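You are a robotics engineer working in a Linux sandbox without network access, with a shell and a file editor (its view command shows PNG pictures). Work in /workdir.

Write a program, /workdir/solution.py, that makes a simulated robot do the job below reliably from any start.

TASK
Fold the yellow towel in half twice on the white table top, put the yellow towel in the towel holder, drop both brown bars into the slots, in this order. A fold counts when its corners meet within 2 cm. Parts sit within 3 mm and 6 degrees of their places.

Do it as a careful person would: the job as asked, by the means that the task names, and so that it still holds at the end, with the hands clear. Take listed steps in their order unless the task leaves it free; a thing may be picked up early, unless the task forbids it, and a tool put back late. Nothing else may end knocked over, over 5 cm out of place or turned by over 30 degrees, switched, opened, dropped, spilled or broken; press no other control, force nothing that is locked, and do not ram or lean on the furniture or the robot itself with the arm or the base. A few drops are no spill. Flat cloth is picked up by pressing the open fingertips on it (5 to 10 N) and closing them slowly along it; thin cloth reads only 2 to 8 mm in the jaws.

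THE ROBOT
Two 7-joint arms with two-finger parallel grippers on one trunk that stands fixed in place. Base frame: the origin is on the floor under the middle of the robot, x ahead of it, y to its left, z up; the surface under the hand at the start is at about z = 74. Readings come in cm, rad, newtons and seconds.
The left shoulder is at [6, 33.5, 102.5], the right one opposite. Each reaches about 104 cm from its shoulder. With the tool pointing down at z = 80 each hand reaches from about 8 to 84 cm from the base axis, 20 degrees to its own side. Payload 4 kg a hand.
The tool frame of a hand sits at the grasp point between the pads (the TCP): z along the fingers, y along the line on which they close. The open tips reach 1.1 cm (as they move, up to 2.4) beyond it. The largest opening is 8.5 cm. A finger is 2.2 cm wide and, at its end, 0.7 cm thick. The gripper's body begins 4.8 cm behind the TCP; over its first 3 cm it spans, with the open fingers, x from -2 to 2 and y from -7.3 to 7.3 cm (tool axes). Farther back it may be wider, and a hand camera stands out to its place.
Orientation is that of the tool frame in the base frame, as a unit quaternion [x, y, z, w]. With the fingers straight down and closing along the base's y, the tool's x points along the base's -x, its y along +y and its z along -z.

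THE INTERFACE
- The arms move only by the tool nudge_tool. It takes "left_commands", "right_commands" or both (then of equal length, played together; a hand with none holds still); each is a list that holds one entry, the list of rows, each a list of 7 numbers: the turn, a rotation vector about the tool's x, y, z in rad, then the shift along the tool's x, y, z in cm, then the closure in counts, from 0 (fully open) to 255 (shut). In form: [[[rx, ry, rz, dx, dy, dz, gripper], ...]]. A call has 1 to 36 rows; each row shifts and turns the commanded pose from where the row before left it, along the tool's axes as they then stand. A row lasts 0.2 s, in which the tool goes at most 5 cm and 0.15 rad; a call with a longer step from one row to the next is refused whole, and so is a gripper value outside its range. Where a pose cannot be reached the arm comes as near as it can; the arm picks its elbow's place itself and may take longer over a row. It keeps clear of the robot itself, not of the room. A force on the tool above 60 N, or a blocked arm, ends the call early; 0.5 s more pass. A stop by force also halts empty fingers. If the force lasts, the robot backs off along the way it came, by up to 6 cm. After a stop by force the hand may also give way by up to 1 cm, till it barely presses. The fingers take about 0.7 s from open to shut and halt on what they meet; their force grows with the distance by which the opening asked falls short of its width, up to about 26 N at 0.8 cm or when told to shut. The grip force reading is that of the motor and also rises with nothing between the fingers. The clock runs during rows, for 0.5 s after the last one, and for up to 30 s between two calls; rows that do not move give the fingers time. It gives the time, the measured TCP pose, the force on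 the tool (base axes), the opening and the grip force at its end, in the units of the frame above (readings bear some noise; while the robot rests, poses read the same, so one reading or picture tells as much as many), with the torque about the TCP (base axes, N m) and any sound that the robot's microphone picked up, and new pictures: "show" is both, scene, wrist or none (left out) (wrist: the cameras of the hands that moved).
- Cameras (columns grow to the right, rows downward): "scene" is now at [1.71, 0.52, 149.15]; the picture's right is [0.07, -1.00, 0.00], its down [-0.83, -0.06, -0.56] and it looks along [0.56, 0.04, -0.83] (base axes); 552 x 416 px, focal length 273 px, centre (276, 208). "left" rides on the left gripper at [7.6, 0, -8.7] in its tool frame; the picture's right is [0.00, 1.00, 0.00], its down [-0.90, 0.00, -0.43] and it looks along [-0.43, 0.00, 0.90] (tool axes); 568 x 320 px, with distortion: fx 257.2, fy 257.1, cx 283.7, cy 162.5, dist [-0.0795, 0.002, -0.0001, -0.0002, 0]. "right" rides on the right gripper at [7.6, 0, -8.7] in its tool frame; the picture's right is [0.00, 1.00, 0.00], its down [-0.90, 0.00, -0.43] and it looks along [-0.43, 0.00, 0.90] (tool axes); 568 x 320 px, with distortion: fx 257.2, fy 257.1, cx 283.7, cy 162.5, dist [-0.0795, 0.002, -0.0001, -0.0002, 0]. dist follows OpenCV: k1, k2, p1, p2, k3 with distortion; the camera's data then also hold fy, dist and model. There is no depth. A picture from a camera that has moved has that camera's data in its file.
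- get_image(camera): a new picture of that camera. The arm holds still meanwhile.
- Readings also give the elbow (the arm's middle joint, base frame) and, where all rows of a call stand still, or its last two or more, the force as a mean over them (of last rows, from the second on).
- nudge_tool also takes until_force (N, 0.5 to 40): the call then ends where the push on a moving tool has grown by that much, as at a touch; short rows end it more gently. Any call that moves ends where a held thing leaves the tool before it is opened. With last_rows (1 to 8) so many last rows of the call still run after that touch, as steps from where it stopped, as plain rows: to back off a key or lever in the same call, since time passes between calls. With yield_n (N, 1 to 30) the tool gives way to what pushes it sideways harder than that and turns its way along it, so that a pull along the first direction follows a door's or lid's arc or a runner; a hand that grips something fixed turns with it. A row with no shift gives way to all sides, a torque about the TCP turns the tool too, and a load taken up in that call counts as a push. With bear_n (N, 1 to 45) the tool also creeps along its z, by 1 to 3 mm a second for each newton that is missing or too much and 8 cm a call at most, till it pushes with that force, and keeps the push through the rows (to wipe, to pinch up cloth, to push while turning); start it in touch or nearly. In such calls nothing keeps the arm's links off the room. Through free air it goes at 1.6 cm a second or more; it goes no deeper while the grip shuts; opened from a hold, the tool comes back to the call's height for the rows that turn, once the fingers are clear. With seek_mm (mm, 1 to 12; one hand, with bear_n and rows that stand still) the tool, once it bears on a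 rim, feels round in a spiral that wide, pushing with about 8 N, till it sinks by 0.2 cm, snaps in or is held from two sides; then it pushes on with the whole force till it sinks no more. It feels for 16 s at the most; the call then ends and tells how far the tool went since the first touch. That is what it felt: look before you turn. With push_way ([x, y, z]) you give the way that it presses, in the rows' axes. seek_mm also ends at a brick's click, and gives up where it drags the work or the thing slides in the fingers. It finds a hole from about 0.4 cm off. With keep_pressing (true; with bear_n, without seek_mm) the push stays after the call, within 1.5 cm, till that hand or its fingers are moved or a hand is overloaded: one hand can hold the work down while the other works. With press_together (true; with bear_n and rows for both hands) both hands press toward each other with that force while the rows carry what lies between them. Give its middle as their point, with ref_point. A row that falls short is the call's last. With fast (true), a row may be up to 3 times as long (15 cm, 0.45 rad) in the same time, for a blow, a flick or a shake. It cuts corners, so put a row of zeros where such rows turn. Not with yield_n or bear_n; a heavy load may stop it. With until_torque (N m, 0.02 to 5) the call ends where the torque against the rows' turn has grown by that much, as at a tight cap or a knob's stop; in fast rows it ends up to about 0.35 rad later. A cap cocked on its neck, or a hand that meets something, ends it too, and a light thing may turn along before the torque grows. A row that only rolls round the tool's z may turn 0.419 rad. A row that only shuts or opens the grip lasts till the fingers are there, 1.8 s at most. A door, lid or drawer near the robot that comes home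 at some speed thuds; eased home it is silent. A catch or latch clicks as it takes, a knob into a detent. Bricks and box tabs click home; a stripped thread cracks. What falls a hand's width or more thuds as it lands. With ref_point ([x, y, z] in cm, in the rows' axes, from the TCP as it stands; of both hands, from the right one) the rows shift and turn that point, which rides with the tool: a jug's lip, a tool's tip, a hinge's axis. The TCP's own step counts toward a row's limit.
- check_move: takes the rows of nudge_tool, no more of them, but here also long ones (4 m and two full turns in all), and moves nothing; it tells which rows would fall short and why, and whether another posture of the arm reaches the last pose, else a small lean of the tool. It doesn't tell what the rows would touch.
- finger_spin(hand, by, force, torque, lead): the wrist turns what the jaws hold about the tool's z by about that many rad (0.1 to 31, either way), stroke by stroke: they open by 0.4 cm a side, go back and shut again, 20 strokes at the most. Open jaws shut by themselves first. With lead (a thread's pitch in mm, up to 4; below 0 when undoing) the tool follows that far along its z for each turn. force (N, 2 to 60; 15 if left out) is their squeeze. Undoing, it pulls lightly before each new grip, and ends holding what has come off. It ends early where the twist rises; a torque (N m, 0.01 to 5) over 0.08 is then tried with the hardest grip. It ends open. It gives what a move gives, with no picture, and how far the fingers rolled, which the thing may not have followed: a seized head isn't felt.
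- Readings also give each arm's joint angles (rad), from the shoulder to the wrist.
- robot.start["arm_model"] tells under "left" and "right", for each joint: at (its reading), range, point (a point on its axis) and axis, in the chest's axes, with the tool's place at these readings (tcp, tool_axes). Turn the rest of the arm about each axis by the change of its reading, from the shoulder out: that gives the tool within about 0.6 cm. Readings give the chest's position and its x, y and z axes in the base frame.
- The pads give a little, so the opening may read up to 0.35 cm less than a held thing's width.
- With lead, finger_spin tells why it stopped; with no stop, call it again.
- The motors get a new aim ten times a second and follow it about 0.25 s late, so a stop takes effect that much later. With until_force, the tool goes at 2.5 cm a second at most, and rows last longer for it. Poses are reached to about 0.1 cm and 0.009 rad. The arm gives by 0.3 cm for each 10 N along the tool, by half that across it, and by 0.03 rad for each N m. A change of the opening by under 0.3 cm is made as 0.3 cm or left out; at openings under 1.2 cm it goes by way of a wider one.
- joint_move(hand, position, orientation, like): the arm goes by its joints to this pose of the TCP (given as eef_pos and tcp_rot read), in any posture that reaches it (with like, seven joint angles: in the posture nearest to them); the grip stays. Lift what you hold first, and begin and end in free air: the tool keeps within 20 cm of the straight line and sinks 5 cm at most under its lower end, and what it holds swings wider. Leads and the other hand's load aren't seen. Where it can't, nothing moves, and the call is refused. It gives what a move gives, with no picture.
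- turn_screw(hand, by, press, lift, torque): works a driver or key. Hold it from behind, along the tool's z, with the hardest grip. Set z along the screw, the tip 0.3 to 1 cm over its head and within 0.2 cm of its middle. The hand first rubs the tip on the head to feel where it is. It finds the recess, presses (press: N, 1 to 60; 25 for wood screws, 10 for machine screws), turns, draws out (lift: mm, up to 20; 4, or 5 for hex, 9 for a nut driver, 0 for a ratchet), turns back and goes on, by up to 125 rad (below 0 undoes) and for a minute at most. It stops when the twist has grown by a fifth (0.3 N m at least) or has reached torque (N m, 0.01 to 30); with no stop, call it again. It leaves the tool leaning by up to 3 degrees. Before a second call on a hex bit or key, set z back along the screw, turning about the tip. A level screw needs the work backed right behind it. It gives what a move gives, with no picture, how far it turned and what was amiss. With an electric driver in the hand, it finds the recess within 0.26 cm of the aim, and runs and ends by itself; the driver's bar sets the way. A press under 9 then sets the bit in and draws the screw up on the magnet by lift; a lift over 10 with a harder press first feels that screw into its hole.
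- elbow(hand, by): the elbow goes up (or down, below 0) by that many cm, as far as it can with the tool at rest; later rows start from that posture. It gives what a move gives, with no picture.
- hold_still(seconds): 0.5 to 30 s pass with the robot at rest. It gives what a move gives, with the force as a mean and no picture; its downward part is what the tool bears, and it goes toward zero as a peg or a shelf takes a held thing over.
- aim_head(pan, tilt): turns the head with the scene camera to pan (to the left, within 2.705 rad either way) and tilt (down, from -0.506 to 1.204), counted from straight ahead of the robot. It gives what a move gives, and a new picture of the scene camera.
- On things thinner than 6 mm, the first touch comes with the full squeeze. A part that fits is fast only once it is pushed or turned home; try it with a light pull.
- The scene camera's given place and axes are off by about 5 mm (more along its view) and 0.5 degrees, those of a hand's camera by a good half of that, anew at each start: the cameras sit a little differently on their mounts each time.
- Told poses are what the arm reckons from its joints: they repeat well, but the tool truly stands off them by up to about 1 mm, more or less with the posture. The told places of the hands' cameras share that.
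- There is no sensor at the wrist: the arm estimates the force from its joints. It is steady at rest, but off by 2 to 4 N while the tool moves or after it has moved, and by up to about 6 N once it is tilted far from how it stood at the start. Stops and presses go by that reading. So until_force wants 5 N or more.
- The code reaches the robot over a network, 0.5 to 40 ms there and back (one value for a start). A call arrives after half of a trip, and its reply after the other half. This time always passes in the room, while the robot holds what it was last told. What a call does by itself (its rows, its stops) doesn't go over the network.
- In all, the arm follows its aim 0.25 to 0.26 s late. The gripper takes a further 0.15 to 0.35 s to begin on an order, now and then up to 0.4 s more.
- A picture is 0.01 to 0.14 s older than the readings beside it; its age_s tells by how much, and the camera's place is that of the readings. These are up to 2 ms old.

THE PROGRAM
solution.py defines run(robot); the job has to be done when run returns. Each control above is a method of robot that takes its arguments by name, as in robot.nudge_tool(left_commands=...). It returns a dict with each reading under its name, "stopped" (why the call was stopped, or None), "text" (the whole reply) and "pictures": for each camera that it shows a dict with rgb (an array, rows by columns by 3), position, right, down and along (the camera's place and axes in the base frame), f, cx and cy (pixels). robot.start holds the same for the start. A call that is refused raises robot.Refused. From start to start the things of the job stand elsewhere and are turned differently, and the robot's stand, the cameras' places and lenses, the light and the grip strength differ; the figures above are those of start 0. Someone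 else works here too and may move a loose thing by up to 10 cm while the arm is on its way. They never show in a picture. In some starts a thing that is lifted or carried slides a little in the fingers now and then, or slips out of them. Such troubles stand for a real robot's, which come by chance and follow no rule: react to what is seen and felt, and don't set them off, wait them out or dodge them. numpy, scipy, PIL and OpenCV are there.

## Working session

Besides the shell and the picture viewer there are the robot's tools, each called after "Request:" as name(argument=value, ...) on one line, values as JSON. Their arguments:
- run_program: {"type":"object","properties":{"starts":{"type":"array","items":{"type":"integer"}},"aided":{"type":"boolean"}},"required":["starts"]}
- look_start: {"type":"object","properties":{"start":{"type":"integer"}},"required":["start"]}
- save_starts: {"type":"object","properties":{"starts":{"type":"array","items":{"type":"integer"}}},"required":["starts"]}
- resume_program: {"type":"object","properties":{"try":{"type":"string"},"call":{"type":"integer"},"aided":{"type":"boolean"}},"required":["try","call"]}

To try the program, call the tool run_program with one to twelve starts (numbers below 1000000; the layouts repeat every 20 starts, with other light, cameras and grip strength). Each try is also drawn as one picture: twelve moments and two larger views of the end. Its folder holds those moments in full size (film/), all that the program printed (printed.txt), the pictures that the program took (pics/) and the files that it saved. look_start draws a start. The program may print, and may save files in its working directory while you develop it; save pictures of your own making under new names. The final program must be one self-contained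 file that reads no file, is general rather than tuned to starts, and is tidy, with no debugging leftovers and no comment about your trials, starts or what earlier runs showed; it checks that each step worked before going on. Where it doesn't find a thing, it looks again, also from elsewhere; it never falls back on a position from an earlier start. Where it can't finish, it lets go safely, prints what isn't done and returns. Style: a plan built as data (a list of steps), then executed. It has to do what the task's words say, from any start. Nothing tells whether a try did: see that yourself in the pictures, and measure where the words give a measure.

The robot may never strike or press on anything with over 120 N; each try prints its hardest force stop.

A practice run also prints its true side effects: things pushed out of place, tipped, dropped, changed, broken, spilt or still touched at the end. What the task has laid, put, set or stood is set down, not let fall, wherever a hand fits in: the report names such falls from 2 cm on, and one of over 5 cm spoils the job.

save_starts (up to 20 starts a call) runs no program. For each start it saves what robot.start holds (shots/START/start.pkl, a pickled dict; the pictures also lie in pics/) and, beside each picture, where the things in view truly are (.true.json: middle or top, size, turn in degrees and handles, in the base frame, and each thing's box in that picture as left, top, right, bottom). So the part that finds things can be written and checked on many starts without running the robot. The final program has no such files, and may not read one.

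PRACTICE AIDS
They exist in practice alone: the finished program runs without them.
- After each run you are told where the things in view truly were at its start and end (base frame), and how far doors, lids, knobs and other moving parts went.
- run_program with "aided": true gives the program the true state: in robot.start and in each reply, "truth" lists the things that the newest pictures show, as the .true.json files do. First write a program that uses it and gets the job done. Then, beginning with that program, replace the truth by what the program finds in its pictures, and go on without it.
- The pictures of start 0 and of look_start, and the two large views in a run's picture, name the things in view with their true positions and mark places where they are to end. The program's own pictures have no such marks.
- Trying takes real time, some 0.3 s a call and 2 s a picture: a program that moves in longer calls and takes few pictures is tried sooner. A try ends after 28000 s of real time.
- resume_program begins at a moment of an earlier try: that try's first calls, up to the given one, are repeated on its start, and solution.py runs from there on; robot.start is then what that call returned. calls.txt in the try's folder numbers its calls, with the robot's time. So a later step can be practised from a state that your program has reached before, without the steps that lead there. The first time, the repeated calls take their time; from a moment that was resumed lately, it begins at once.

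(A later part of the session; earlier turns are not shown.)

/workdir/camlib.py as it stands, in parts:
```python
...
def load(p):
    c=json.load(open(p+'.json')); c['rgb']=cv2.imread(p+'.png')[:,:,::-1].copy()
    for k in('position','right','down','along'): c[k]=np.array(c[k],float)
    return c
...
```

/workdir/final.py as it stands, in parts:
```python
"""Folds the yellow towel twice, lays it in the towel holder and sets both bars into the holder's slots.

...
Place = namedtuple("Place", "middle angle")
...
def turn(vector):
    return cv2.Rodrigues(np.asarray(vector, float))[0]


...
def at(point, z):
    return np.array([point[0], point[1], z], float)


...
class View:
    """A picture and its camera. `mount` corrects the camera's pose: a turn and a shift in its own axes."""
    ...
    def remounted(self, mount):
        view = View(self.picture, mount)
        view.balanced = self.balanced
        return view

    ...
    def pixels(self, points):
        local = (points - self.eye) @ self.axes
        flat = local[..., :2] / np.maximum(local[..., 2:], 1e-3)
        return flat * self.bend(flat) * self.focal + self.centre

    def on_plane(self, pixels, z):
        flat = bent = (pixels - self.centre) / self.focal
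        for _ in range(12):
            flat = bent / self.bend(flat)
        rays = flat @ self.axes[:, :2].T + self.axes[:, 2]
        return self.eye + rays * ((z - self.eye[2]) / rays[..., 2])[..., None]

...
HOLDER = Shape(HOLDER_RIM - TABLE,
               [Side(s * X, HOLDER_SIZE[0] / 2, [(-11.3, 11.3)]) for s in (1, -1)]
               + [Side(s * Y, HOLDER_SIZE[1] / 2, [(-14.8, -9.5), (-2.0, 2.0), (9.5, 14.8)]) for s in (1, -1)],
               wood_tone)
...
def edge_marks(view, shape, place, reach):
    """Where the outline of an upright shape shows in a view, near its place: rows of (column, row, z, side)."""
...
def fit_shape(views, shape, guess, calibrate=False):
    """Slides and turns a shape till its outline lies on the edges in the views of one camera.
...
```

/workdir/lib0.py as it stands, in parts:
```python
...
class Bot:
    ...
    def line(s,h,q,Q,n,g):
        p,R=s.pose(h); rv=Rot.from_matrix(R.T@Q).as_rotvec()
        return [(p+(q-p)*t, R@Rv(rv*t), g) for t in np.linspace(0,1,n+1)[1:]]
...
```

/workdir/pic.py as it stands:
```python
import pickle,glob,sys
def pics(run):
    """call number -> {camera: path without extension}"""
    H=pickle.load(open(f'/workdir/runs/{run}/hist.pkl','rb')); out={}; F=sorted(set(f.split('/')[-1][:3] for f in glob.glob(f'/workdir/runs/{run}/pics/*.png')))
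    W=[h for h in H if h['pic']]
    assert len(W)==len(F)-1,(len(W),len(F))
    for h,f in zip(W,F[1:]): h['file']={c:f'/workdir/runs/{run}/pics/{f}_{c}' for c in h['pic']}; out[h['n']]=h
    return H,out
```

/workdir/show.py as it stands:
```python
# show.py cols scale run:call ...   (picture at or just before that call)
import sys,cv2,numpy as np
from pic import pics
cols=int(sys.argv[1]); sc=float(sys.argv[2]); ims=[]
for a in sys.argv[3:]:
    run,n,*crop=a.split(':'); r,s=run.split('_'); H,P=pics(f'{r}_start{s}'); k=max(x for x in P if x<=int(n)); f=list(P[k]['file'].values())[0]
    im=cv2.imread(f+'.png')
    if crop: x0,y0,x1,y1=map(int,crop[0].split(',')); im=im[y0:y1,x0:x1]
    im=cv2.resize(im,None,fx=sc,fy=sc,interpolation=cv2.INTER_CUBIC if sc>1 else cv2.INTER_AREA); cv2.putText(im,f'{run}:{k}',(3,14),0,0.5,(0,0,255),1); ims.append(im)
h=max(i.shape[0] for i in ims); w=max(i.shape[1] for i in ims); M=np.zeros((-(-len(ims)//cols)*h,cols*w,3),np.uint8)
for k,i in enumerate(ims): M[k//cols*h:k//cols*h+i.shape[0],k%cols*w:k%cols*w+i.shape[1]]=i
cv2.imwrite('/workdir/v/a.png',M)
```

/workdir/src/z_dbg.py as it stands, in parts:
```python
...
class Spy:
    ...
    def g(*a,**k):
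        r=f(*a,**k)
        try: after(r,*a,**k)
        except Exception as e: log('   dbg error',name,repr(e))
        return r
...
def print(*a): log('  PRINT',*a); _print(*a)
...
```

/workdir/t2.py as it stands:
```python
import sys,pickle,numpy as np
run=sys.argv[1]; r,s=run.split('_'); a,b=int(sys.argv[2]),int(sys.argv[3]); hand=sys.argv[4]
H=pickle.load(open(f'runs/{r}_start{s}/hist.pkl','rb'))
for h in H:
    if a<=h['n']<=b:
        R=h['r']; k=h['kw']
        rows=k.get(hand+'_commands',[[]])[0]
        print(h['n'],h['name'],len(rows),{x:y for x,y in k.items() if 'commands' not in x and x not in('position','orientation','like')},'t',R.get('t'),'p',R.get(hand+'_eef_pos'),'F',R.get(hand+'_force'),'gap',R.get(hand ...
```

```bash
cd /workdir && grep -c "left the tool" runs/*/log.txt | grep -v ":0"; ls runs | sed 's/_.*//' | uniq -c | tr '\n' ';'; echo; grep -B3 -A3 "left the tool" runs/01[0-3]*/log.txt runs/00*/log.txt | cut -c1-220 | head -60; python3 t2.py 014_13 80 90 right;  python3 t2.py 014_2 98 116 right | grep -v hold_still | cut -c1-200
```

```text
runs/010_start11/log.txt:1
runs/011_start15/log.txt:1
runs/011_start19/log.txt:2
runs/014_start10/log.txt:3
runs/014_start13/log.txt:2
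runs/014_start17/log.txt:2
runs/014_start18/log.txt:4
runs/014_start2/log.txt:4
runs/014_start3/log.txt:6
      1 002;      1 003;      4 004;      4 005;      2 006;      1 007;      4 008;     12 009;      6 010;     12 011;     12 012;     12 013;     12 014;
runs/010_start11/log.txt-F1 (0,45,1.0,4) l:[52.9 19.5 75.1] g0.24 e12/-10 r:[ 53.  -18.5  75.1] g0.24 e2/45 | [65.  21.4 74.1] d[[-0.1,-41.9,0.0],[-3.0,-41.6,0.0],[-3.2,-0.1,0.0]] M41.9 top76.9
runs/010_start11/log.txt-F1 up l:[51.6 19.4 86.5] g3.56 e19/-11 r:[ 51.6 -18.5  86.4] g3.56 e-7/36 | [65.  21.4 74.1] d[[-0.1,-41.9,0.0],[-3.0,-41.6,0.0],[-3.2,-0.1,0.0]] M41.9 top74.9
runs/010_start11/log.txt-closed l:[62.   0.4 74.2] g3.88 e8/-28 r:[51.   0.4 74.3] g4.0 e-4/22 | [66.1 19.3 74.1] d[[-0.1,-37.7,0.0],[-3.2,-37.7,0.0],[-3.2,0.1,0.0]] M37.9 top76.6
runs/010_start11/log.txt:    STOP stopped in row 6 (right hand): the held thing left the tool; the comma
runs/010_start11/log.txt-F2 lift l:[61.9  0.6 96.9] g0.0 e16/-5 r:[50.6  0.5 97.1] g0.0 e-13/23 | [66.1 19.3 74.1] d[[-0.1,-37.7,0.0],[-3.2,-37.7,0.0],[-3.2,0.1,0.0]] M37.9 top76.8
runs/010_start11/log.txt-F2 (0,15,1.2,0) l:[49.9  6.  75.3] g0.0 e11/-14 r:[50.  -5.2 75.2] g0.0 e-34/-22 | [66.1 19.3 74.1] d[[-0.1,-37.7,0.0],[-3.2,-37.7,0.0],[-3.2,0.1,0.0]] M37.9 top76.8
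runs/010_start11/log.txt-F2 (0,15,0.8,4) l:[50.   6.2 74.8] g0.0 e10/-15 r:[50.1 -5.1 74.8] g0.0 e-34/-23 | [66.1 19.3 74.1] d[[-0.2,-37.7,0.0],[-3.2,-37.7,0.0],[-3.2,0.1,0.0]] M37.9 top76.8
--
runs/011_start15/log.txt-swivel l:[59.  17.5 90.9] g8.28 e14/-33 r:[40.   5.5 90.9] g8.36 e-20/-20 | [41.4 20.6 74.3] d[[0.4,-0.1,-0.1],[0.3,-0.3,-0.2],[-1.0,-2.0,-0.2]] M2.4 top76.7
runs/011_start15/log.txt-   width 13.47
runs/011_start15/log.txt-closed l:[59.  10.1 73.9] g5.36 e19/-1 r:[41.8 11.9 73.8] g6.27 e-12/-21 | [41.6 20.1 74.3] d[[0.4,-0.2,-0.1],[0.3,-0.3,-0.2],[-1.1,-2.1,-0.2]] M2.4 top77.5
runs/011_start15/log.txt:    STOP stopped in row 4 (right hand): the held thing left the tool; the comma
runs/011_start15/log.txt-T2 lift l:[58.7  9.8 94.8] g0.0 e28/21 r:[41.7 11.3 95. ] g0.0 e-17/-22 | [41.4 19.7 74.3] d[[0.4,-0.1,-0.1],[0.3,-0.3,-0.2],[-1.0,-2.1,-0.2]] M2.4 top77.6
runs/011_start15/log.txt-T2 over l:[57.6 52.7 95. ] g0.0 e45/20 r:[40.5 52.7 95. ] g0.0 e-1/-28
runs/011_start15/log.txt-T2 laid l:[57.6 45.  76.9] g0.0 e49/25 r:[40.5 45.  76.8] g0.0 e2/-25 | [41.4 19.7 74.3] d[[0.4,-0.1,-0.1],[0.3,-0.3,-0.2],[-1.0,-2.1,-0.2]] M2.4 top77.6
--
runs/011_start19/log.txt-swivel l:[61.5  7.5 91.1] g8.47 e12/-33 r:[42.5 -4.6 91. ] g8.51 e-31/-30 | [42.3 10.1 74.1] d[[1.3,1.3,0.2],[1.4,1.3,0.1],[3.4,2.9,0.1]] M4.5 top76.7
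runs/011_start19/log.txt-   width 11.91
runs/011_start19/log.txt-closed l:[61.2 -4.7 74.4] g0.0 e14/8 r:[44.1 -2.5 74.5] g1.01 e-24/-28 | [41.9  8.3 74.2] d[[1.3,1.4,0.2],[1.4,1.3,0.0],[3.2,3.1,0.1]] M4.5 top77.2
runs/011_start19/log.txt:    stopped stopped in row 4 (left hand): the held thing left the tool; the commanded pose is now the measured one [0.552, 1.068, -0.138, 0.817, 0.12, 1.269, -0.532] [0.241, 0.799, -0.714, 1.658,
runs/011_start19/log.txt-T2 lift l:[60.8 -4.7 80.1] g0.0 e14/8 r:[43.8 -2.8 80.2] g0.97 e-27/-29 | [40.   5.4 74.6] d[[1.2,1.5,-0.2],[1.2,1.7,-0.4],[3.0,3.8,-0.3]] M4.9 top81.7
runs/011_start19/log.txt:    STOP stopped in row 4 (left hand): the held thing left the tool; the comman
runs/011_start19/log.txt-T2 over l:[62.6 43.  95. ] g0.0 e42/29 r:[45.3 43.  95.1] g0.8 e-5/-41
runs/011_start19/log.txt-T2 laid l:[62.6 29.5 76.8] g0.0 e42/34 r:[45.4 29.5 76.8] g0.76 e-3/-37 | [39.5 36.3 77.2] d[[0.9,3.0,-2.1],[0.3,3.0,-2.3],[2.3,5.1,-0.9]] M5.7 top81.0
runs/011_start19/log.txt-spread l:[62.6 26.3 74.4] g4.48 e40/33 r:[45.4 26.2 74.8] g4.6 e-7/-38 | [39.  33.  78.3] d[[0.6,3.6,-3.3],[0.6,3.7,-3.4],[2.0,6.1,-3.3]] M7.2 top79.9
80 nudge_tool 5 {} t 102.6 p [42.12, -3.95, 77.07] F [-0.2, -1.3, 1.3] gap 4.6 gf 0.1  []
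81 nudge_tool 8 {'bear_n': 7} t 104.8 p [42.12, -3.84, 76.31] F [-1.8, -2.6, 8.1] gap 4.68 gf 1.0  []
82 nudge_tool 4 {'bear_n': 7} t 106.1 p [41.84, -3.79, 76.29] F [3.3, -1.5, 5.4] gap 4.68 gf 1.2  []
83 nudge_tool 6 {'bear_n': 7} t 113.8 p [41.78, -3.81, 76.57] F [1.0, -2.4, 7.1] gap 0.74 gf 1.5  []
84 get_image 0 {'camera': 'right'} t None p None F None gap None gf None  []
85 nudge_tool 10 {} t 115.1 p [41.66, -3.89, 83.46] F [0.5, -1.2, -0.2] gap 0.0 gf 15.9 stopped in row 4 (right hand): the held thing left the tool; []
86 nudge_tool 0 {'until_force': 7} t 118.1 p [41.66, -3.89, 83.46] F [0.6, -1.2, -0.2] gap 0.0 gf 15.8  []
87 nudge_tool 0 {} t 119.6 p [41.66, -3.89, 83.46] F [0.6, -1.2, -0.2] gap 0.0 gf 16.2  []
88 nudge_tool 0 {} t 120.4 p [41.66, -3.89, 83.46] F [0.5, -1.2, -0.2] gap 0.0 gf 16.8  []
89 nudge_tool 0 {} t 123.3 p [41.67, -3.89, 83.46] F [0.6, -1.1, -0.3] gap 0.0 gf 16.0  []
90 nudge_tool 1 {} t 124.7 p [41.66, -3.9, 83.46] F [0.5, -1.2, -0.2] gap 4.02 gf 0.2  []
98 nudge_tool 7 {'until_force': 10} t 208.8 p [53.95, -26.86, 76.69] F [0.8, -0.3, 1.1] gap 4.24 gf 0.0  []
99 nudge_tool 3 {} t 210.6 p [53.96, -26.88, 76.69] F [0.2, 0.0, 0.9] gap 1.79 gf 28.4  []
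100 nudge_tool 3 {} t 211.7 p [53.98, -26.89, 79.89] F [-1.0, 1.1, -2.4] gap 1.79 gf 28.4  []
101 nudge_tool 17 {} t 213.7 p [50.48, -11.76, 79.93] F [-1.0, -0.3, 0.8] gap 0.0 gf 22.9 stopped in row 9 (right hand): the held thing left the tool; []
102 nudge_tool 1 {} t 215.0 p [50.52, -11.76, 79.88] F [-0.2, -1.2, 0.8] gap 4.0 gf 0.0  []
103 nudge_tool 10 {} t 217.7 p [50.49, -11.73, 94.21] F [-0.7, 0.7, -0.2] gap 4.0 gf 0.1  []
105 get_image 0 {'camera': 'scene'} t None p None F None gap None gf None  []
106 joint_move 0 {'hand': 'right'} t 220.4 p [58.3, -16.21, 92.21] F [0.1, 0.5, 0.3] gap 4.0 gf 0.1  []
107 nudge_tool 2 {} t 221.8 p [59.92, -15.06, 85.58] F [-0.3, 0.8, 0.1] gap 4.29 gf 0.0  []
109 get_image 0 {'camera': 'right'} t None p None F None gap None gf None  []
110 nudge_tool 5 {} t 224.7 p [53.66, -18.72, 79.64] F [0.1, 0.6, 0.1] gap 4.29 gf 0.2  []
111 nudge_tool 1 {} t 225.6 p [53.65, -18.74, 79.6] F [-0.1, 0.6, -1.0] gap 4.29 gf 0.1  []
112 nudge_tool 7 {'until_force': 10} t 227.5 p [53.66, -18.68, 76.52] F [0.4, 0.8, 0.5] gap 4.29 gf 0.0  []
113 nudge_tool 3 {} t 229.4 p [53.66, -18.68, 76.54] F [0.3, 0.8, 0.7] gap 2.0 gf 29.6  []
114 nudge_tool 3 {} t 230.7 p [53.68, -18.73, 79.78] F [-0.2, 0.6, -0.3] gap 2.0 gf 28.8  []
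115 nudge_tool 13 {} t 234.1 p [46.47, 5.05, 79.93] F [-0.2, -1.2, 0.3] gap 0.0 gf 23.3 stopped in row 13 (right hand): the held thing left the tool []
116 nudge_tool 1 {} t 235.4 p [46.48, 5.04, 79.92] F [-0.1, -1.1, 0.3] gap 4.0 gf 0.0  []
```

```bash
cd /workdir && python3 show.py 3 2 014_3:124:150,40,420,320 014_3:141:150,40,420,320 014_3:148:150,0,420,280 014_3:173:130,40,400,320 014_3:180:150,40,420,320 014_3:212:150,40,420,320
```

```text
(no output)
```

View /workdir/v/a.png

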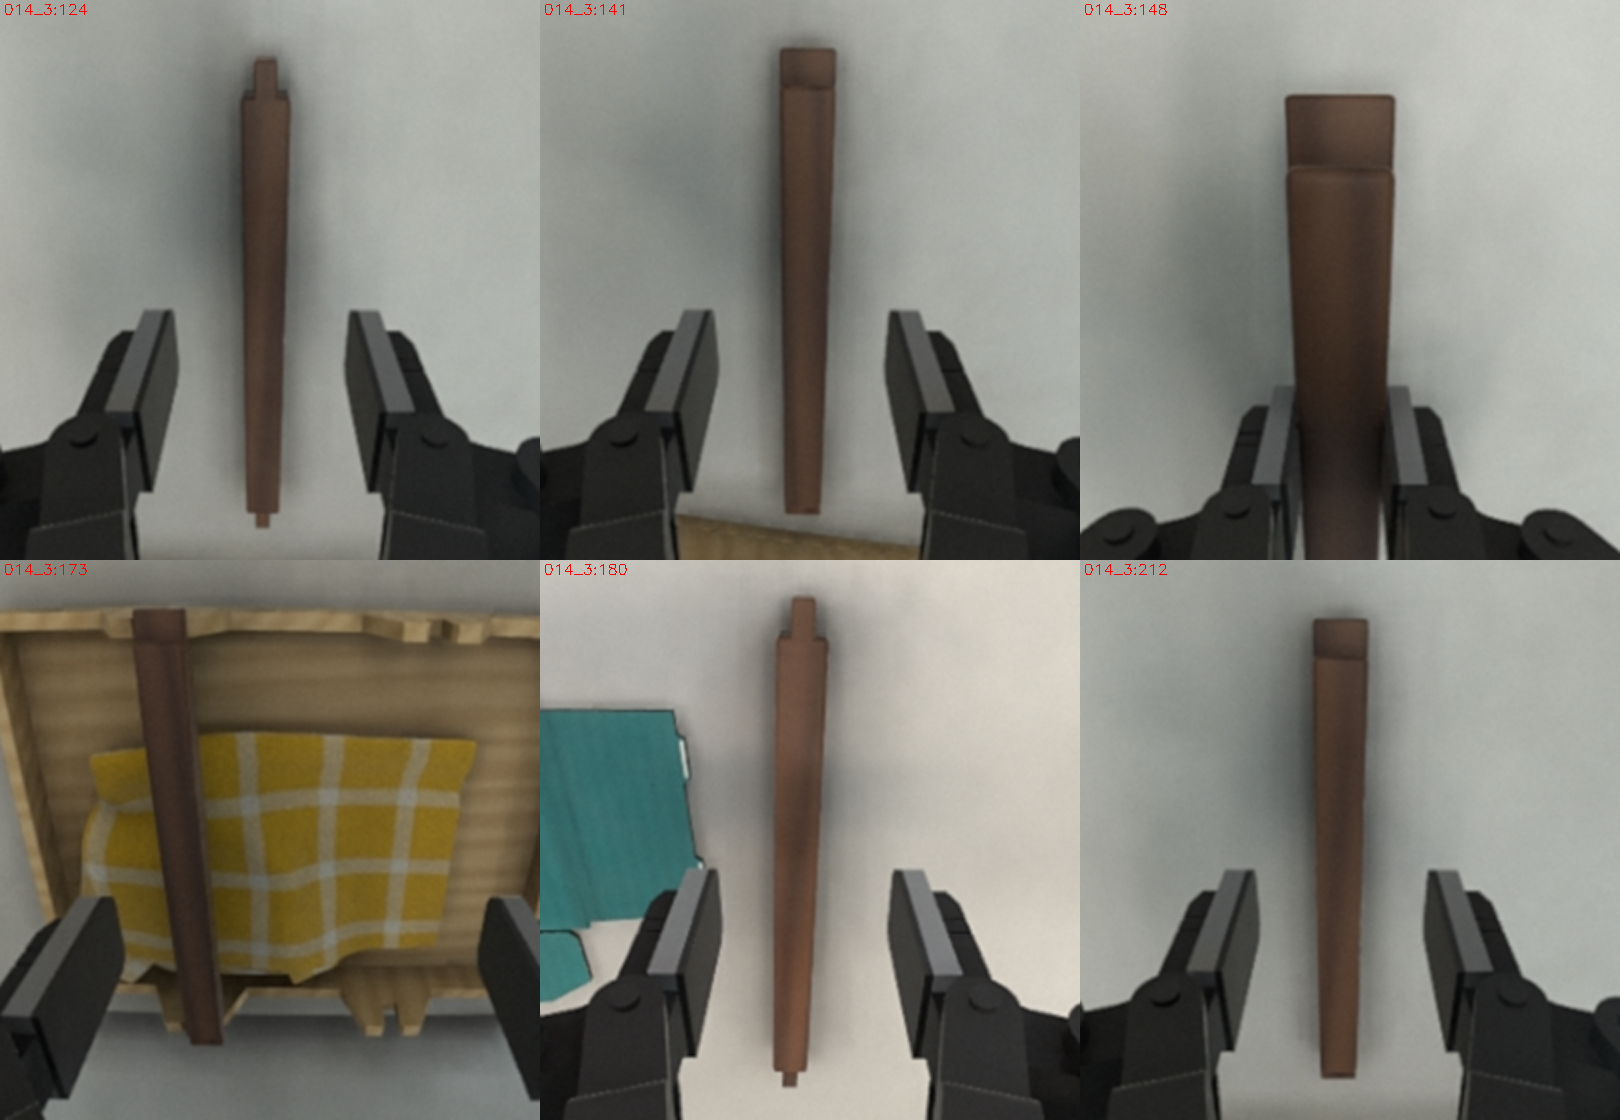

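```bash
cd /workdir && cat runs/013_start3/log.txt | cut -c1-200 | head -24; for s in 2 3 5 7 10 13 14 16 17 18 19; do echo "== $s $(sed -n '/half again/,/see that/p' runs/014_start$s/log.txt | grep -E 'towel sides|gaps|pinched' | sed 's/ *#[0-9]* //; s/towel sides//; s/mid-err [^ ]*//' | awk 'NR!=5 && NR<8' | tr '\n' '|' | cut -c1-330)"; done
```

```text
(3.9, 0.45) [54.  40.5 77. ]
seat l:[70.8 19.2 95. ] g8.52 e29/21 r:[ 50.8 -12.8  95. ] g8.52 e-35/-28
closed l:[73.9  6.5 74.2] g0.28 e21/17 r:[48.1  2.1 74.4] g0.24 e-22/-30 | [72.5 25.2 74.1] d[[5.1,-37.1,0.0],[-24.3,-40.1,0.0],[-29.4,-6.1,0.0]] M46.9 top75.6
F1 lift l:[73.6  6.6 97.5] g0.24 e24/17 r:[47.9  1.6 97.4] g0.24 e-25/-32 | [74.7  8.5 78.3] d[[0.0,-2.9,0.3],[-29.0,-7.5,0.8],[-29.0,-6.4,0.9]] M30.0 top98.9
F1 over l:[34.7 23.1 97.9] g0.24 e33/1 r:[34.6 -3.1 98.1] g0.24 e-33/-40
F1 laid l:[61.  23.3 74.6] g0.24 e29/5 r:[61.1 -3.  74.7] g0.24 e-26/-54 | [42.  24.6 74.1] d[[1.8,0.2,0.0],[1.4,-29.5,0.0],[1.4,-29.9,0.2]] M30.1 top75.8
F1 up l:[61.1 23.2 84.7] g3.48 e30/5 r:[61.  -3.2 84.7] g3.52 e-25/-53
seat l:[61.4 18.  93. ] g8.52 e33/21 r:[42.5  2.  93. ] g8.52 e-29/-62 | [41.9 24.7 74.1] d[[1.8,0.2,0.0],[1.5,-29.5,0.0],[1.5,-30.0,0.2]] M30.2 top76.5
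closed l:[61.8 10.7 74.2] g0.32 e27/21 r:[44.7 10.1 74.5] g0.76 e-21/-63 | [41.9 22.9 74.1] d[[1.9,0.2,0.0],[1.6,-26.2,0.0],[1.6,-26.6,0.2]] M26.8 top76.9
F2 lift l:[61.7 10.8 91.6] g0.32 e28/20 r:[44.7  9.9 91.5] g0.44 e-21/-63 | [42.6  9.8 78.7] d[[2.3,0.4,-0.9],[1.0,-0.1,-0.8],[0.8,-0.3,-0.7]] M2.5 top93.6
F2 over l:[61.1 26.1 92. ] g0.32 e38/22 r:[44.  26.  91.9] g0.44 e-6/-38
F2 laid l:[61.1  5.9 74.7] g0.32 e19/19 r:[43.9  6.  75.1] g0.52 e-24/-34 | [41.7 18.6 74.3] d[[2.2,0.6,0.2],[0.9,0.2,0.0],[0.9,-0.1,-0.2]] M2.3 top77.2
F2 up l:[61.1  5.8 84.7] g3.52 e20/18 r:[43.9  6.  84.8] g3.56 e-27/-35 | [41.6 18.7 74.2] d[[2.2,0.3,0.3],[0.9,0.0,0.1],[0.9,-0.4,-0.1]] M2.2 top76.9
   width [14.7 14.2 14.6 14.9]
bear l:[60.2  6.5 73.9] g4.84 e22/19 r:[42.7  5.6 73.9] g4.88 e-21/-33
closed l:[60.1  8.3 74.3] g0.4 e18/15 r:[42.7  7.5 74.3] g1.0 e-25/-35 | [42.  18.7 74.3] d[[2.3,0.3,0.1],[0.5,0.0,0.0],[0.5,-0.4,-0.2]] M2.3 top77.9
T1 lift l:[60.   8.5 92.5] g0.36 e27/21 r:[42.5  7.4 92.6] g1.0 e-22/-34 | [42.5  9.4 81. ] d[[8.8,-1.7,-4.2],[6.5,-2.4,-5.0],[1.4,-2.2,-1.8]] M9.9 top95.8
T1 over l:[61.4 23.9 93. ] g0.36 e32/17 r:[43.7 23.8 93. ] g1.0 e-11/-39
T1 laid l:[61.2  7.7 74.7] g0.36 e20/18 r:[43.7  7.8 74.8] g1.0 e-22/-34 | [44.1 19.7 74.2] d[[10.2,4.2,0.0],[8.0,5.2,-0.1],[1.2,0.9,-0.1]] M11.0 top78.0
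T1 up l:[61.2  7.7 84.9] g3.96 e21/19 r:[43.7  7.8 84.8] g4.0 e-25/-36 | [44.1 19.9 74.2] d[[10.2,4.0,0.1],[8.0,5.0,-0.1],[1.2,0.7,-0.1]] M11.0 top78.0
   width [14.  14.7 19.4 18.5]
gave up
== 2  [20.6,29.7,20.5,30.0]  own [[0.2,-0.4,-0.2],[1.3,-30.0,-0.2],[-0.1,-30.0,-0.2]] F1 0.5 1.4 M 30.0 top 75.4|gaps 0.35 0.29|pinched far 1.2 near 1.8 left 26.5 right 28.3|gaps 0.35 0.29| [24.0,20.2,20.2,19.7]  own [[11.4,5.6,-0.2],[15.3,-2.7,-0.2],[0.7,-0.5,-0.2]] F1 12.7 14.8 M 15.5 top 77.3|gaps 0.99 0.51|
== 3  [20.7,29.8,20.7,29.8]  own [[0.4,-0.4,-0.2],[1.1,-30.0,-0.2],[-0.1,-29.9,-0.2]] F1 0.6 1.2 M 30.0 top 75.4|gaps 0.44 0.28|pinched far 0.5 near 1.0 left 26.4 right 26.3|gaps 0.44 0.24| [21.0,20.8,21.2,17.8]  own [[12.2,1.6,0.0],[13.2,0.4,0.1],[1.2,-0.8,0.0]] F1 12.3 12.1 M 13.2 top 78.1|gaps 0.48 0.36|
== 5  [20.7,29.9,21.0,29.9]  own [[0.6,-0.8,-0.2],[3.4,-30.3,-0.2],[1.8,-29.8,-0.2]] F1 1.0 1.7 M 30.5 top 75.5|gaps 0.25 0.29|pinched far 0.7 near 1.3 left 26.2 right 26.5|gaps 0.25 0.25| [28.5,13.9,21.5,21.5]  own [[24.1,3.7,-0.1],[12.2,-7.4,-0.1],[0.8,-0.8,-0.1]] F1 24.4 13.2 M 24.4 top 78.5|gaps 0.87 0.25|
== 7  [20.5,29.5,20.8,29.9]  own [[0.6,-0.2,-0.1],[1.2,-29.9,-0.1],[0.0,-29.9,-0.1]] F1 0.6 1.2 M 29.9 top 75.5|gaps 0.23 0.31|pinched far 0.5 near 0.7 left 26.0 right 26.2|gaps 0.23 0.31| [21.7,15.4,20.3,15.6]  own [[0.6,-0.1,-0.1],[1.5,-0.8,-0.1],[0.7,-2.7,-0.1]] F1 0.6 2.1 M 2.8 top 77.3|gaps 0.35 0.47|
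== 10  [20.9,29.6,20.8,30.0]  own [[0.2,-0.3,-0.2],[0.3,-29.8,-0.2],[-0.5,-30.0,0.0]] F1 0.4 0.8 M 30.0 top 75.2|gaps 0.36 0.36|pinched far 0.4 near 0.7 left 26.5 right 26.3|gaps 0.36 0.36| [21.0,15.3,21.5,15.3]  own [[0.2,-0.2,-0.2],[0.4,-0.6,-0.4],[-0.1,-1.3,-0.5]] F1 0.3 0.9 M 1.4 top 75.7|gaps 0.4 0.76|
== 13  [20.4,30.2,20.9,29.7]  own [[1.5,0.3,0.0],[0.0,-29.4,0.0],[-1.1,-29.9,0.0]] F1 1.5 1.2 M 30.3 top 75.6|gaps 0.86 0.47|pinched far 2.1 near 0.8 left 25.4 right 26.1|gaps 0.35 0.47| [21.2,15.9,20.9,14.7]  own [[2.0,1.6,0.4],[1.5,1.1,0.2],[0.6,0.8,0.0]] F1 2.6 1.0 M 2.6 top 75.9|gaps 0.43 0.62|
== 14  [20.6,29.8,20.9,30.1]  own [[0.3,-0.2,-0.2],[1.1,-29.7,-0.2],[0.1,-29.9,-0.1]] F1 0.4 1.0 M 29.9 top 75.2|gaps 0.29 0.43|pinched far 1.7 near 0.7 left 24.8 right 26.0|gaps 0.24 0.43| [21.2,16.0,20.7,15.1]  own [[1.2,1.1,0.0],[1.0,0.8,-0.2],[0.5,-0.1,-0.4]] F1 1.6 1.0 M 1.6 top 76.1|gaps 1.08 0.53|
== 16  [20.7,29.8,20.7,30.0]  own [[0.4,-0.1,-0.2],[0.8,-29.6,-0.2],[0.2,-29.9,0.0]] F1 0.5 0.7 M 29.9 top 75.6|gaps 0.43 0.83|pinched far 1.0 near 0.7 left 25.9 right 26.3|gaps 0.4 0.5| [21.7,15.7,21.2,15.3]  own [[1.2,0.9,0.0],[1.4,0.7,-0.3],[0.9,0.0,-0.4]] F1 1.5 0.9 M 1.6 top 76.3|gaps 0.43 1.12|
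== 17  [20.9,30.0,20.6,30.0]  own [[0.2,-0.2,-0.2],[1.0,-29.8,-0.2],[0.0,-29.8,-0.1]] F1 0.3 1.0 M 29.8 top 75.3|gaps 0.4 0.32|pinched far 0.4 near 0.7 left 26.2 right 26.4|gaps 0.4 0.32| [21.1,15.2,21.3,15.3]  own [[0.3,-0.1,-0.2],[0.5,-0.8,-0.2],[-0.5,-2.7,-0.2]] F1 0.4 2.1 M 2.8 top 77.0|gaps 0.72 0.68|
== 18  [20.7,29.8,20.7,30.0]  own [[0.2,-0.2,-0.2],[0.8,-29.7,-0.2],[-0.2,-30.0,-0.1]] F1 0.3 1.0 M 30.0 top 75.3|gaps 0.67 0.44|pinched far 0.4 near 0.8 left 26.6 right 26.4|gaps 0.36 0.4| [20.9,15.3,21.3,15.3]  own [[0.1,-0.2,-0.2],[0.4,-0.7,-0.3],[-0.4,-2.8,-0.3]] F1 0.3 2.2 M 2.8 top 76.8|gaps 1.01 0.67|
== 19  [20.7,30.2,20.8,30.1]  own [[-0.4,-0.9,-0.1],[0.3,-30.5,-0.1],[-0.8,-30.0,0.0]] F1 1.0 1.2 M 30.5 top 75.9|gaps 0.25 0.25|pinched far 0.3 near 1.0 left 26.4 right 26.8|gaps 0.25 0.25| [25.8,16.1,21.4,18.9]  own [[20.0,3.7,-0.1],[15.5,-5.8,-0.1],[0.9,-0.3,-0.1]] F1 20.3 15.6 M 20.3 top 78.8|gaps 0.36 0.29|
```

```bash
cd /workdir && python3 show.py 4 1.4 $(for s in 2 3 5 19 7 17 18 13 10 14 16; do if [ $s = 13 ]; then echo 014_13:123:134,60,434,320; else echo 014_$s:53:134,60,434,320; fi; done)
```

```text
(no output)
```

View /workdir/v/a.png

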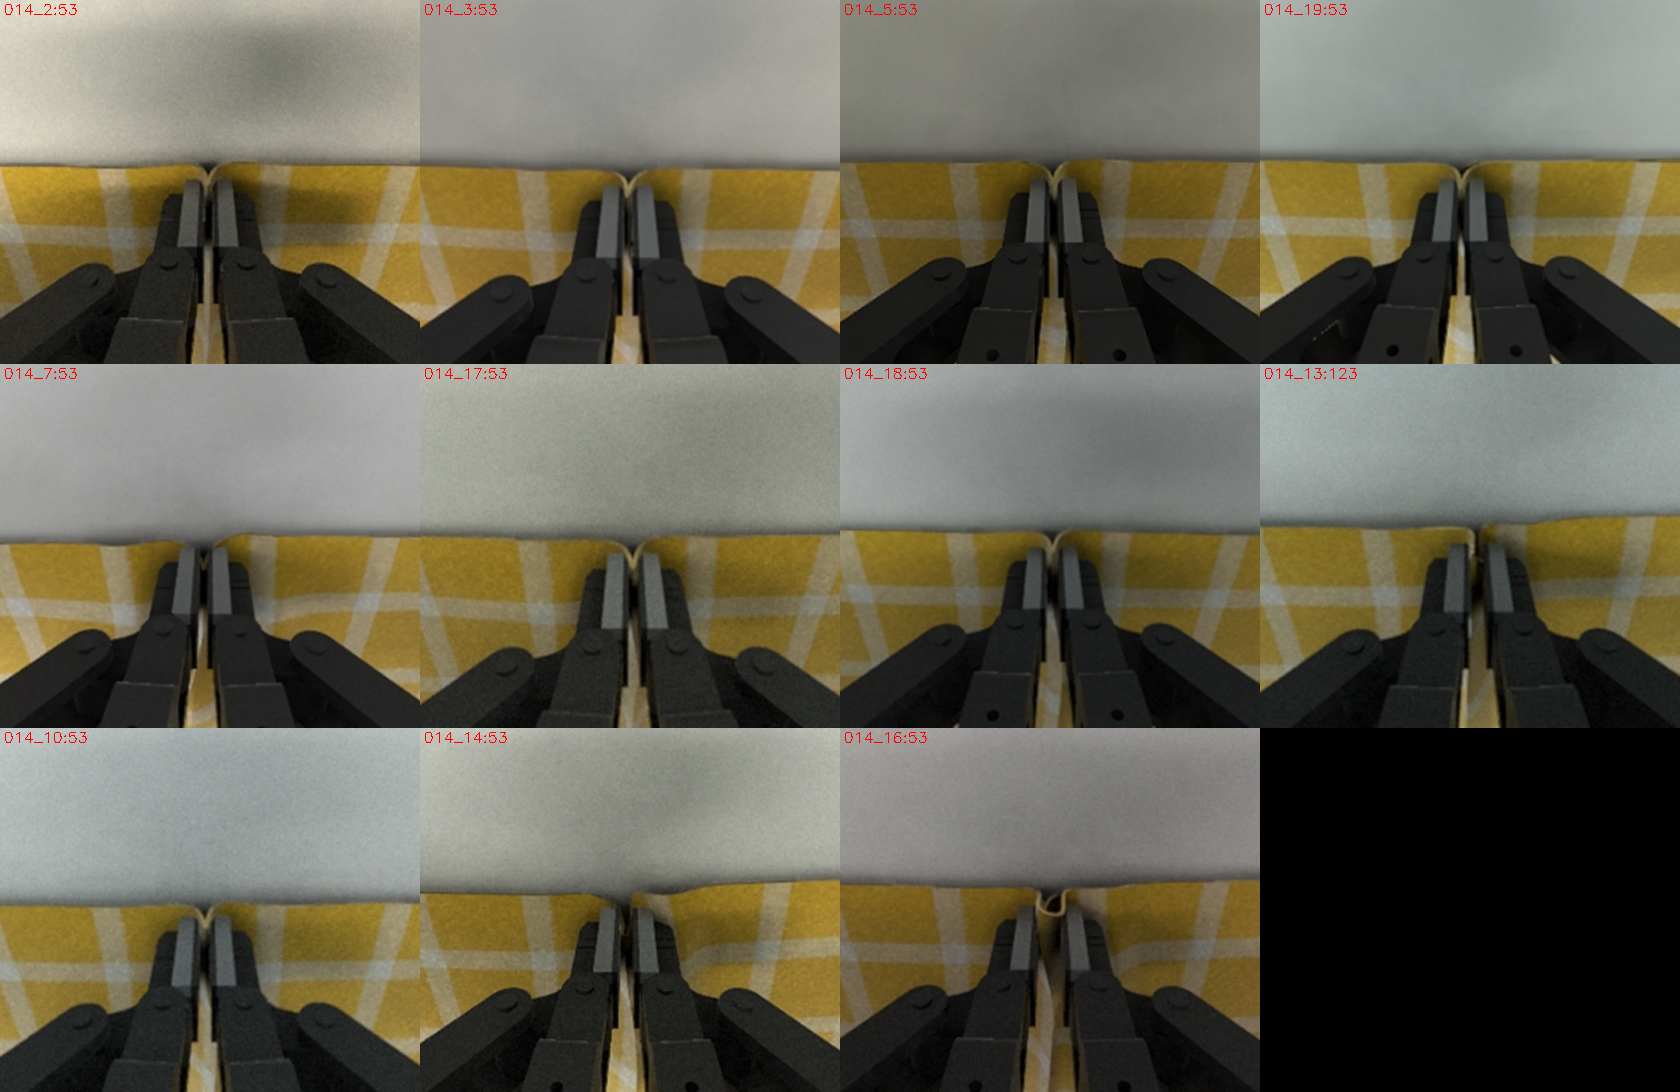

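```bash
cd /workdir && cat > off.py <<'E'
import sys,numpy as np,cv2,json,importlib.util
from pic import pics
from camlib import load
def mod(p='/workdir/final.py'):
    s=importlib.util.spec_from_file_location('fin',p); m=importlib.util.module_from_spec(s); s.loader.exec_module(m); return m
def truth(h,name): return [t for t in h['r'].get('truth',[]) if t['name']==name]
def run(r):
    a,b=r.split('_'); return pics(f'{a}_start{b}')
E
cat > t4.py <<'E'
from off import *
F=mod(); import pickle
out={}; R={}
for s in (0,2,3,5,7,10,13,14,16,17,18,19):
    H,P=run(f'014_{s}'); hs=[h for h in P.values() if 'left' in h['file'] and h['n']<=23]
    hs=[hs[i] for i in (0,2,4,5)]
    t=truth(hs[1],'towel holder')[0]; V=[F.View(load(h['file']['left'])) for h in hs]
    place,mount,sup=F.fit_shape(V,F.HOLDER,F.Place(F.at(t['centre'],74),0),True)
    out[s]=(place,mount)
    print(s,np.round(place.middle[:2]-t['centre'][:2],2),round(np.degrees(place.angle),2),np.round(np.degrees(mount[:3]),2),np.round(mount[3:],2),sup)
    for i,v in enumerate(V):
        v=v.remounted(mount); m=F.edge_marks(v,F.HOLDER,place,0.4); p=(v.on_plane(m[:,:2],m[:,2])-place.middle)@F.turn(F.Z*place.angle)
        for k,sd in enumerate(F.HOLDER.sides):
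            q=m[:,3]==k
            if q.sum()>5: R.setdefault((i,k,m[q,2][0]),[]).append(np.median(p[q]@sd.normal)-sd.distance)
for k in sorted(R): print(k,len(R[k]),np.round(np.mean(R[k]),2),np.round(np.std(R[k]),2))
pickle.dump({s:(p.middle,p.angle,m) for s,(p,m) in out.items()},open('v/cal.pkl','wb'))
E
python3 t4.py
```

```text
Traceback (most recent call last):
  File "/workdir/t4.py", line 8, in <module>
    place,mount,sup=F.fit_shape(V,F.HOLDER,F.Place(F.at(t['centre'],74),0),True)
                                                        ~^^^^^^^^^^
KeyError: 'centre'
```

```bash
cd /workdir && sed -i "s/if t\['name'\]==name\]/if t['name']==name and 'centre' in t]/" off.py && python3 t4.py; python3 - <<'E'
from off import *
H,P=run('014_3'); print(P[14]['r']['truth'])
E
```

```text
0 [-0.1  0.1] 0.08 [-0.3   0.07  0.24] [ 0.13  0.21 -0.51] [254 230 135 191]
2 [-0.03  0.  ] -0.1 [-0.12 -0.22  0.43] [-0.15 -0.3   0.09] [266 157 141 186]
3 [0.03 0.01] -0.11 [-0.02  0.25 -0.01] [ 0.09 -0.15  0.08] [273 252 134 186]
5 [-0.01 -0.1 ] -0.04 [ 0.2  -0.07  0.08] [-0.17  0.1  -0.5 ] [260 263 143 191]
7 [0.04 0.1 ] -0.01 [-0.43  0.13 -0.22] [-0.04 -0.07  0.2 ] [250 258 132 182]
10 [-0.16 -0.05] -0.15 [ 0.25  0.09 -0.06] [-0.1   0.2  -0.47] [275 216 153 192]
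13 [0.02 0.12] -0.06 [-0.13  0.23 -0.  ] [ 0.01  0.16 -0.61] [263 220 137 190]
14 [-0.1   0.03] -0.19 [-0.32 -0.26  0.14] [0.31 0.13 0.01] [268 220 147 191]
16 [-0.08  0.13] 0.04 [0.14 0.1  0.21] [ 0.28 -0.22 -0.06] [252 193 130 178]
17 [-0.11 -0.02] -0.23 [-0.14  0.13 -0.19] [ 0.01  0.05 -0.37] [273 164 150 191]
18 [ 0.05 -0.03] 0.06 [-0.18 -0.14 -0.17] [0.02 0.13 0.02] [250 196 134 187]
19 [0.1  0.03] -0.11 [ 0.06 -0.03  0.03] [ 0.01 -0.18  0.36] [258 264 141 194]
(0, 0, np.float64(77.0)) 12 -0.02 0.02
(0, 1, np.float64(77.0)) 12 -0.0 0.01
(0, 2, np.float64(77.0)) 12 0.01 0.01
(0, 3, np.float64(77.0)) 12 0.04 0.02
(1, 0, np.float64(77.0)) 12 -0.03 0.01
(1, 1, np.float64(77.0)) 12 -0.01 0.01
(1, 2, np.float64(77.0)) 12 0.02 0.02
(1, 3, np.float64(74.0)) 12 -0.01 0.02
(2, 0, np.float64(74.0)) 3 0.01 0.01
(2, 0, np.float64(77.0)) 9 0.01 0.02
(2, 1, np.float64(77.0)) 11 -0.0 0.03
(2, 2, np.float64(77.0)) 12 -0.01 0.01
(2, 3, np.float64(77.0)) 12 0.03 0.01
(3, 0, np.float64(74.0)) 6 -0.01 0.01
(3, 0, np.float64(77.0)) 6 -0.0 0.01
(3, 1, np.float64(77.0)) 10 -0.05 0.06
(3, 2, np.float64(77.0)) 12 0.03 0.03
(3, 3, np.float64(74.0)) 12 -0.1 0.02
[{'name': 'yellow towel', 'centre': [60.8, 4.1, 74.1], 'corners': [[42.6, 21.9, 74.1], [50.2, -18.8, 74.1], [79.0, -13.7, 74.1], [71.4, 27.3, 74.1]], 'top_z': 75.0, 'own_corners': [[71.4, 27.3, 74.1], [42.6, 21.9, 74.1], [50.2, -18.8, 74.1], [79.0, -13.7, 74.1]], 'lies_open': 1.0}, {'name': 'white table top', 'top': [68.5, -16.5, 74.0], 'size': [146.0, 68.0], 'yaw': 90.0}, {'name': 'towel holder', 'top': [54.0, 40.5, 74.8], 'size': [21.2, 28.2], 'yaw': 90.0}, {'name': 'holder bar', 'centre': [55.6, -23.9, 75.0], 'size': [24.2, 1.8, 2.0], 'yaw': 179.0, 'tilt': 0, 'foot_top_z': [74.0, 76.0]}, {'name': 'holder bar', 'centre': [51.8, -32.0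, 75.0], 'size': [24.2, 1.8, 2.0], 'yaw': 176.0, 'tilt': 0, 'foot_top_z': [74.0, 76.0]}, {'name': 'towel holder', 'centre': [54.0, 40.5, 77.0], 'size': [23.6, 30.6, 6.0], 'yaw': -90.0, 'tilt': 0, 'foot_top_z': [74.0, 80.0]}, {'name': 'teal mailer left inner wall', 'centre': [48.5, -38.8, 74.1], 'handles': [[48.5, -37.0, 74.1]], 'moves': 'turns', 'axis': [1.0, 0.0, 0.0], 'pivot': [48.5, -41.4, 74.1], 'now': 0.0, 'shut_open': [90.0, 0.0]}, {'name': 'teal mailer left wall top', 'centre': [48.5, -41.7, 74.1], 'moves': 'turns', 'axis': [1.0, 0.0, 0.0], 'pivot': [48.5, -42.1, 74.1], 'now': 0.0, 'shut_open': [90.0, 0.0]}, {'name': 'teal mailer left outer wall', 'centre': [48.5, -44.7, 74.1], 'moves': 'turns', 'axis': [1.0, 0.0, 0.0], 'pivot': [48.5, -47.4, 74.1], 'now': -0.0, 'shut_open': [90.0, 0.0]}, {'name': 'teal mailer left back ear', 'centre': [56.4, -45.4, 74.1], 'handles': [[56.0, -43.5, 74.1]], 'moves': 'turns', 'axis': [1.0, 0.0, 0.0], 'pivot': [56.6, -47.7, 74.1], 'now': 0.0, 'shut_open': [90.0, 0.0]}, {'name': 'teal mailer left front ear', 'centre': [40.6, -45.4, 74.1], 'handles': [[41.0, -43.5, 74.1]], 'moves': 'turns', 'axis': [1.0, 0.0, 0.0], 'pivot': [40.4, -47.7, 74.1], 'now': -0.0, 'shut_open': [90.0, 0.0]}, {'name': 'teal mailer left lid wing', 'centre': [64.6, -46.6, 74.1], 'handles': [[65.7, -44.9, 74.1]], 'moves': 'turns', 'axis': [1.0, 0.0, 0.0], 'pivot': [64.3, -48.5, 74.1], 'now': 0.0, 'shut_open': [90.0, 0.0]}, {'name': 'teal mailer', 'centre': [48.5, -56.0, 74.1], 'size': [17.1, 10.8, 0.3], 'yaw': -90.0, 'tilt': 0, 'foot_top_z': [74.0, 74.3]}, {'name': 'teal mailer back wall', 'centre': [56.6, -56.0, 74.1], 'moves': 'turns', 'axis': [0.0, -1.0, 0.0], 'pivot': [53.9, -56.0, 74.1], 'now': -0.0, 'shut_open': [90.0, 0.0]}, {'name': 'teal mailer front wall',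 'centre': [40.5, -56.0, 74.1], 'moves': 'turns', 'axis': [0.0, 1.0, 0.0], 'pivot': [43.1, -56.0, 74.1], 'now': 0.0, 'shut_open': [90.0, 0.0]}, {'name': 'teal mailer lid', 'centre': [64.5, -56.0, 74.1], 'moves': 'turns', 'axis': [0.0, -1.0, 0.0], 'pivot': [59.2, -56.0, 74.1], 'now': -0.0, 'shut_open': [90.0, 0.0]}]
```

```bash
cd /workdir && cat > t5.py <<'E'
from off import *
F=mod(); import pickle
cal=pickle.load(open('v/cal.pkl','rb')); rows=[]
res=0.02
def panel(idx,o,u,v,nu,nv):
    acc=[]
    for s,(mid,ang,mount) in cal.items():
        H,P=run(f'014_{s}'); h=[h for h in P.values() if 'left' in h['file'] and h['n']<=23][idx]
        V=F.View(load(h['file']['left']),mount); a,b=np.meshgrid(np.arange(nu)*res,np.arange(nv)*res)
        pts=(np.array(o)+a[...,None]*np.array(u)+b[...,None]*np.array(v))@F.turn(F.Z*ang).T+mid
        uv=V.pixels(pts).astype(np.float32); acc.append(cv2.remap(V.picture['rgb'],uv[...,0],uv[...,1],cv2.INTER_CUBIC).astype(float))
    im=np.mean(acc,0); im=np.uint8(np.clip(im/np.percentile(im,99)*255,0,255))[:,:,::-1].copy()
    for k in range(0,nu,50): cv2.line(im,(k,0),(k,8),(0,0,255),1); cv2.putText(im,'%g'%(o[0]+k*res*u[0]),(k+2,18),0,0.35,(0,0,255))
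    for k in range(0,nv,50): cv2.line(im,(0,k),(8,k),(0,0,255),1); cv2.putText(im,'%g'%((np.array(o)+k*res*np.array(v))@np.abs(v)),(10,k+4),0,0.35,(0,0,255))
    return im
A=np.hstack([panel(2,(x,-13,6),(1,0,0),(0,1,0),400,200) for x in (-10,2)]+[panel(2,(x,9,6),(1,0,0),(0,1,0),400,200) for x in (-10,2)])
B=np.hstack([panel(2,(x,11,7),(1,0,0),(0,0,-1),400,300) for x in (-10,2)]+[panel(5,(x,-11.8,7),(1,0,0),(0,0,-1),400,300) for x in (-10,2)])
cv2.imwrite('v/a.png',np.vstack([A,B]))
E
python3 t5.py
```

```text
(no output)
```

View /workdir/v/a.png

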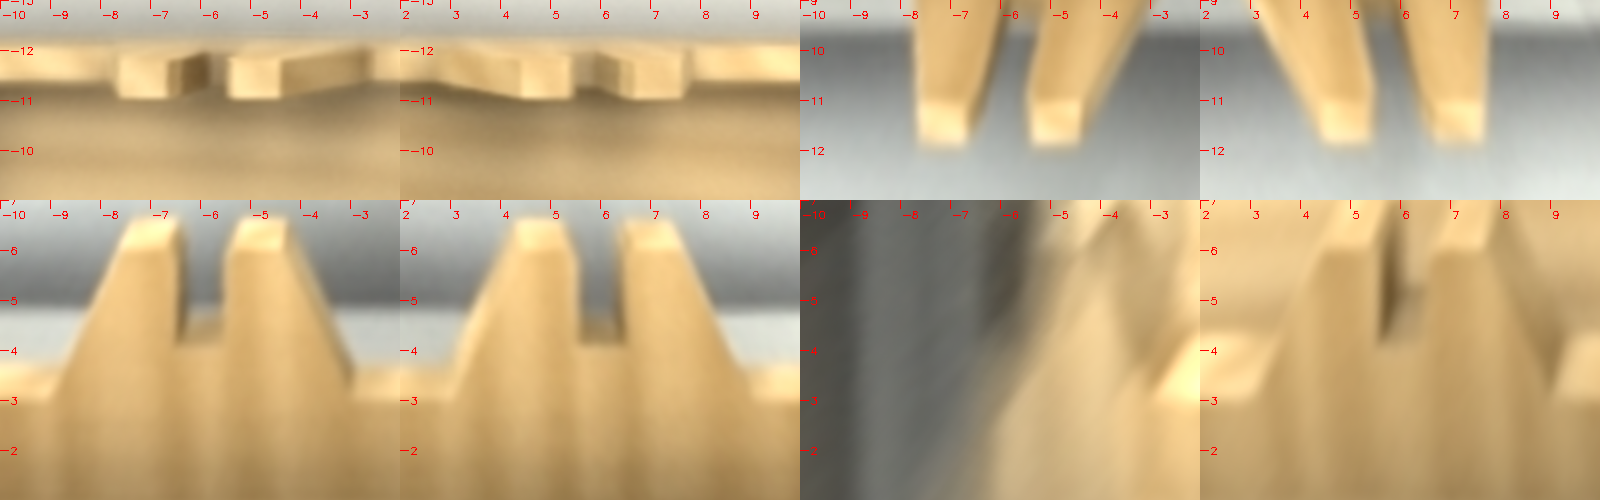

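```bash
cd /workdir && cat > t6.py <<'E'
import sys,pickle,numpy as np,glob
for d in sorted(glob.glob(f'runs/{sys.argv[1]}_start*')):
    H=pickle.load(open(d+'/hist.pkl','rb')); last={}; out=[]; t=0
    for h in H:
        r=h['r']; t=r.get('t') or t
        if not h['pic']: continue
        T=r.get('truth') or []
        for x in T:
            if x['name']=='towel holder' and 'centre' in x:
                c=np.r_[x['centre'][:2],x['yaw']]
                if 'h' in last and abs(c-last['h']).max()>0.35: out.append(f"#{h['n']} t{t:.0f} holder {np.round(c-last['h'],1).tolist()}")
                last['h']=c
            if x['name']=='yellow towel' and h['tag'].startswith('find'):
                c=np.array(x['centre'][:2])
                if 't' in last and abs(c-last['t']).max()>0.35: out.append(f"#{h['n']} t{t:.0f} towel {np.round(c-last['t'],1).tolist()}")
                last['t']=c
        B={tuple(x['centre']) for x in T if x['name']=='holder bar'}
        if 'b' not in last and len(B)==2: last['b']=B
        if 'b' in last and not last.get('gripped'):
            for b in B:
                dd=min(np.linalg.norm(np.subtract(b,o)) for o in last['b'])
                if dd>0.35: out.append(f"#{h['n']} t{t:.0f} bar {b} {dd:.1f}"); last['b']=last['b']|{b}
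        if 'slots' in h['tag'] and 'scene' not in h['pic'] and sum(1 for g in H[:h['n']] if 'slots' in g['tag'] and 'until_force' in g['kw'])==0: pass
        if any('slots' in g['tag'] and 'until_force' in g['kw'] for g in H[:h['n']+6]): last['gripped']=1
    print(d[5:],' | '.join(out))
E
python3 t6.py 014
```

```text
014_start0 
014_start10 
014_start13 #260 t426 holder [0.1, 0.0, -1.0]
014_start14 
014_start16 
014_start17 #198 t336 holder [-0.3, 0.9, -1.0] | #202 t339 holder [-0.1, 0.9, -1.0] | #206 t342 holder [-0.1, 0.9, -2.0] | #210 t344 holder [-0.1, 1.0, -1.0] | #214 t347 holder [0.0, 0.5, -1.0] | #220 t368 holder [0.0, -0.1, -1.0]
014_start18 
014_start19 
014_start2 
014_start3 #167 t303 holder [0.5, 0.1, 0.0] | #234 t408 holder [-0.3, 0.1, -1.0]
014_start5 
014_start7 #176 t306 holder [0.4, 3.2, 3.0] | #190 t332 holder [-0.1, -0.2, -1.0]
```

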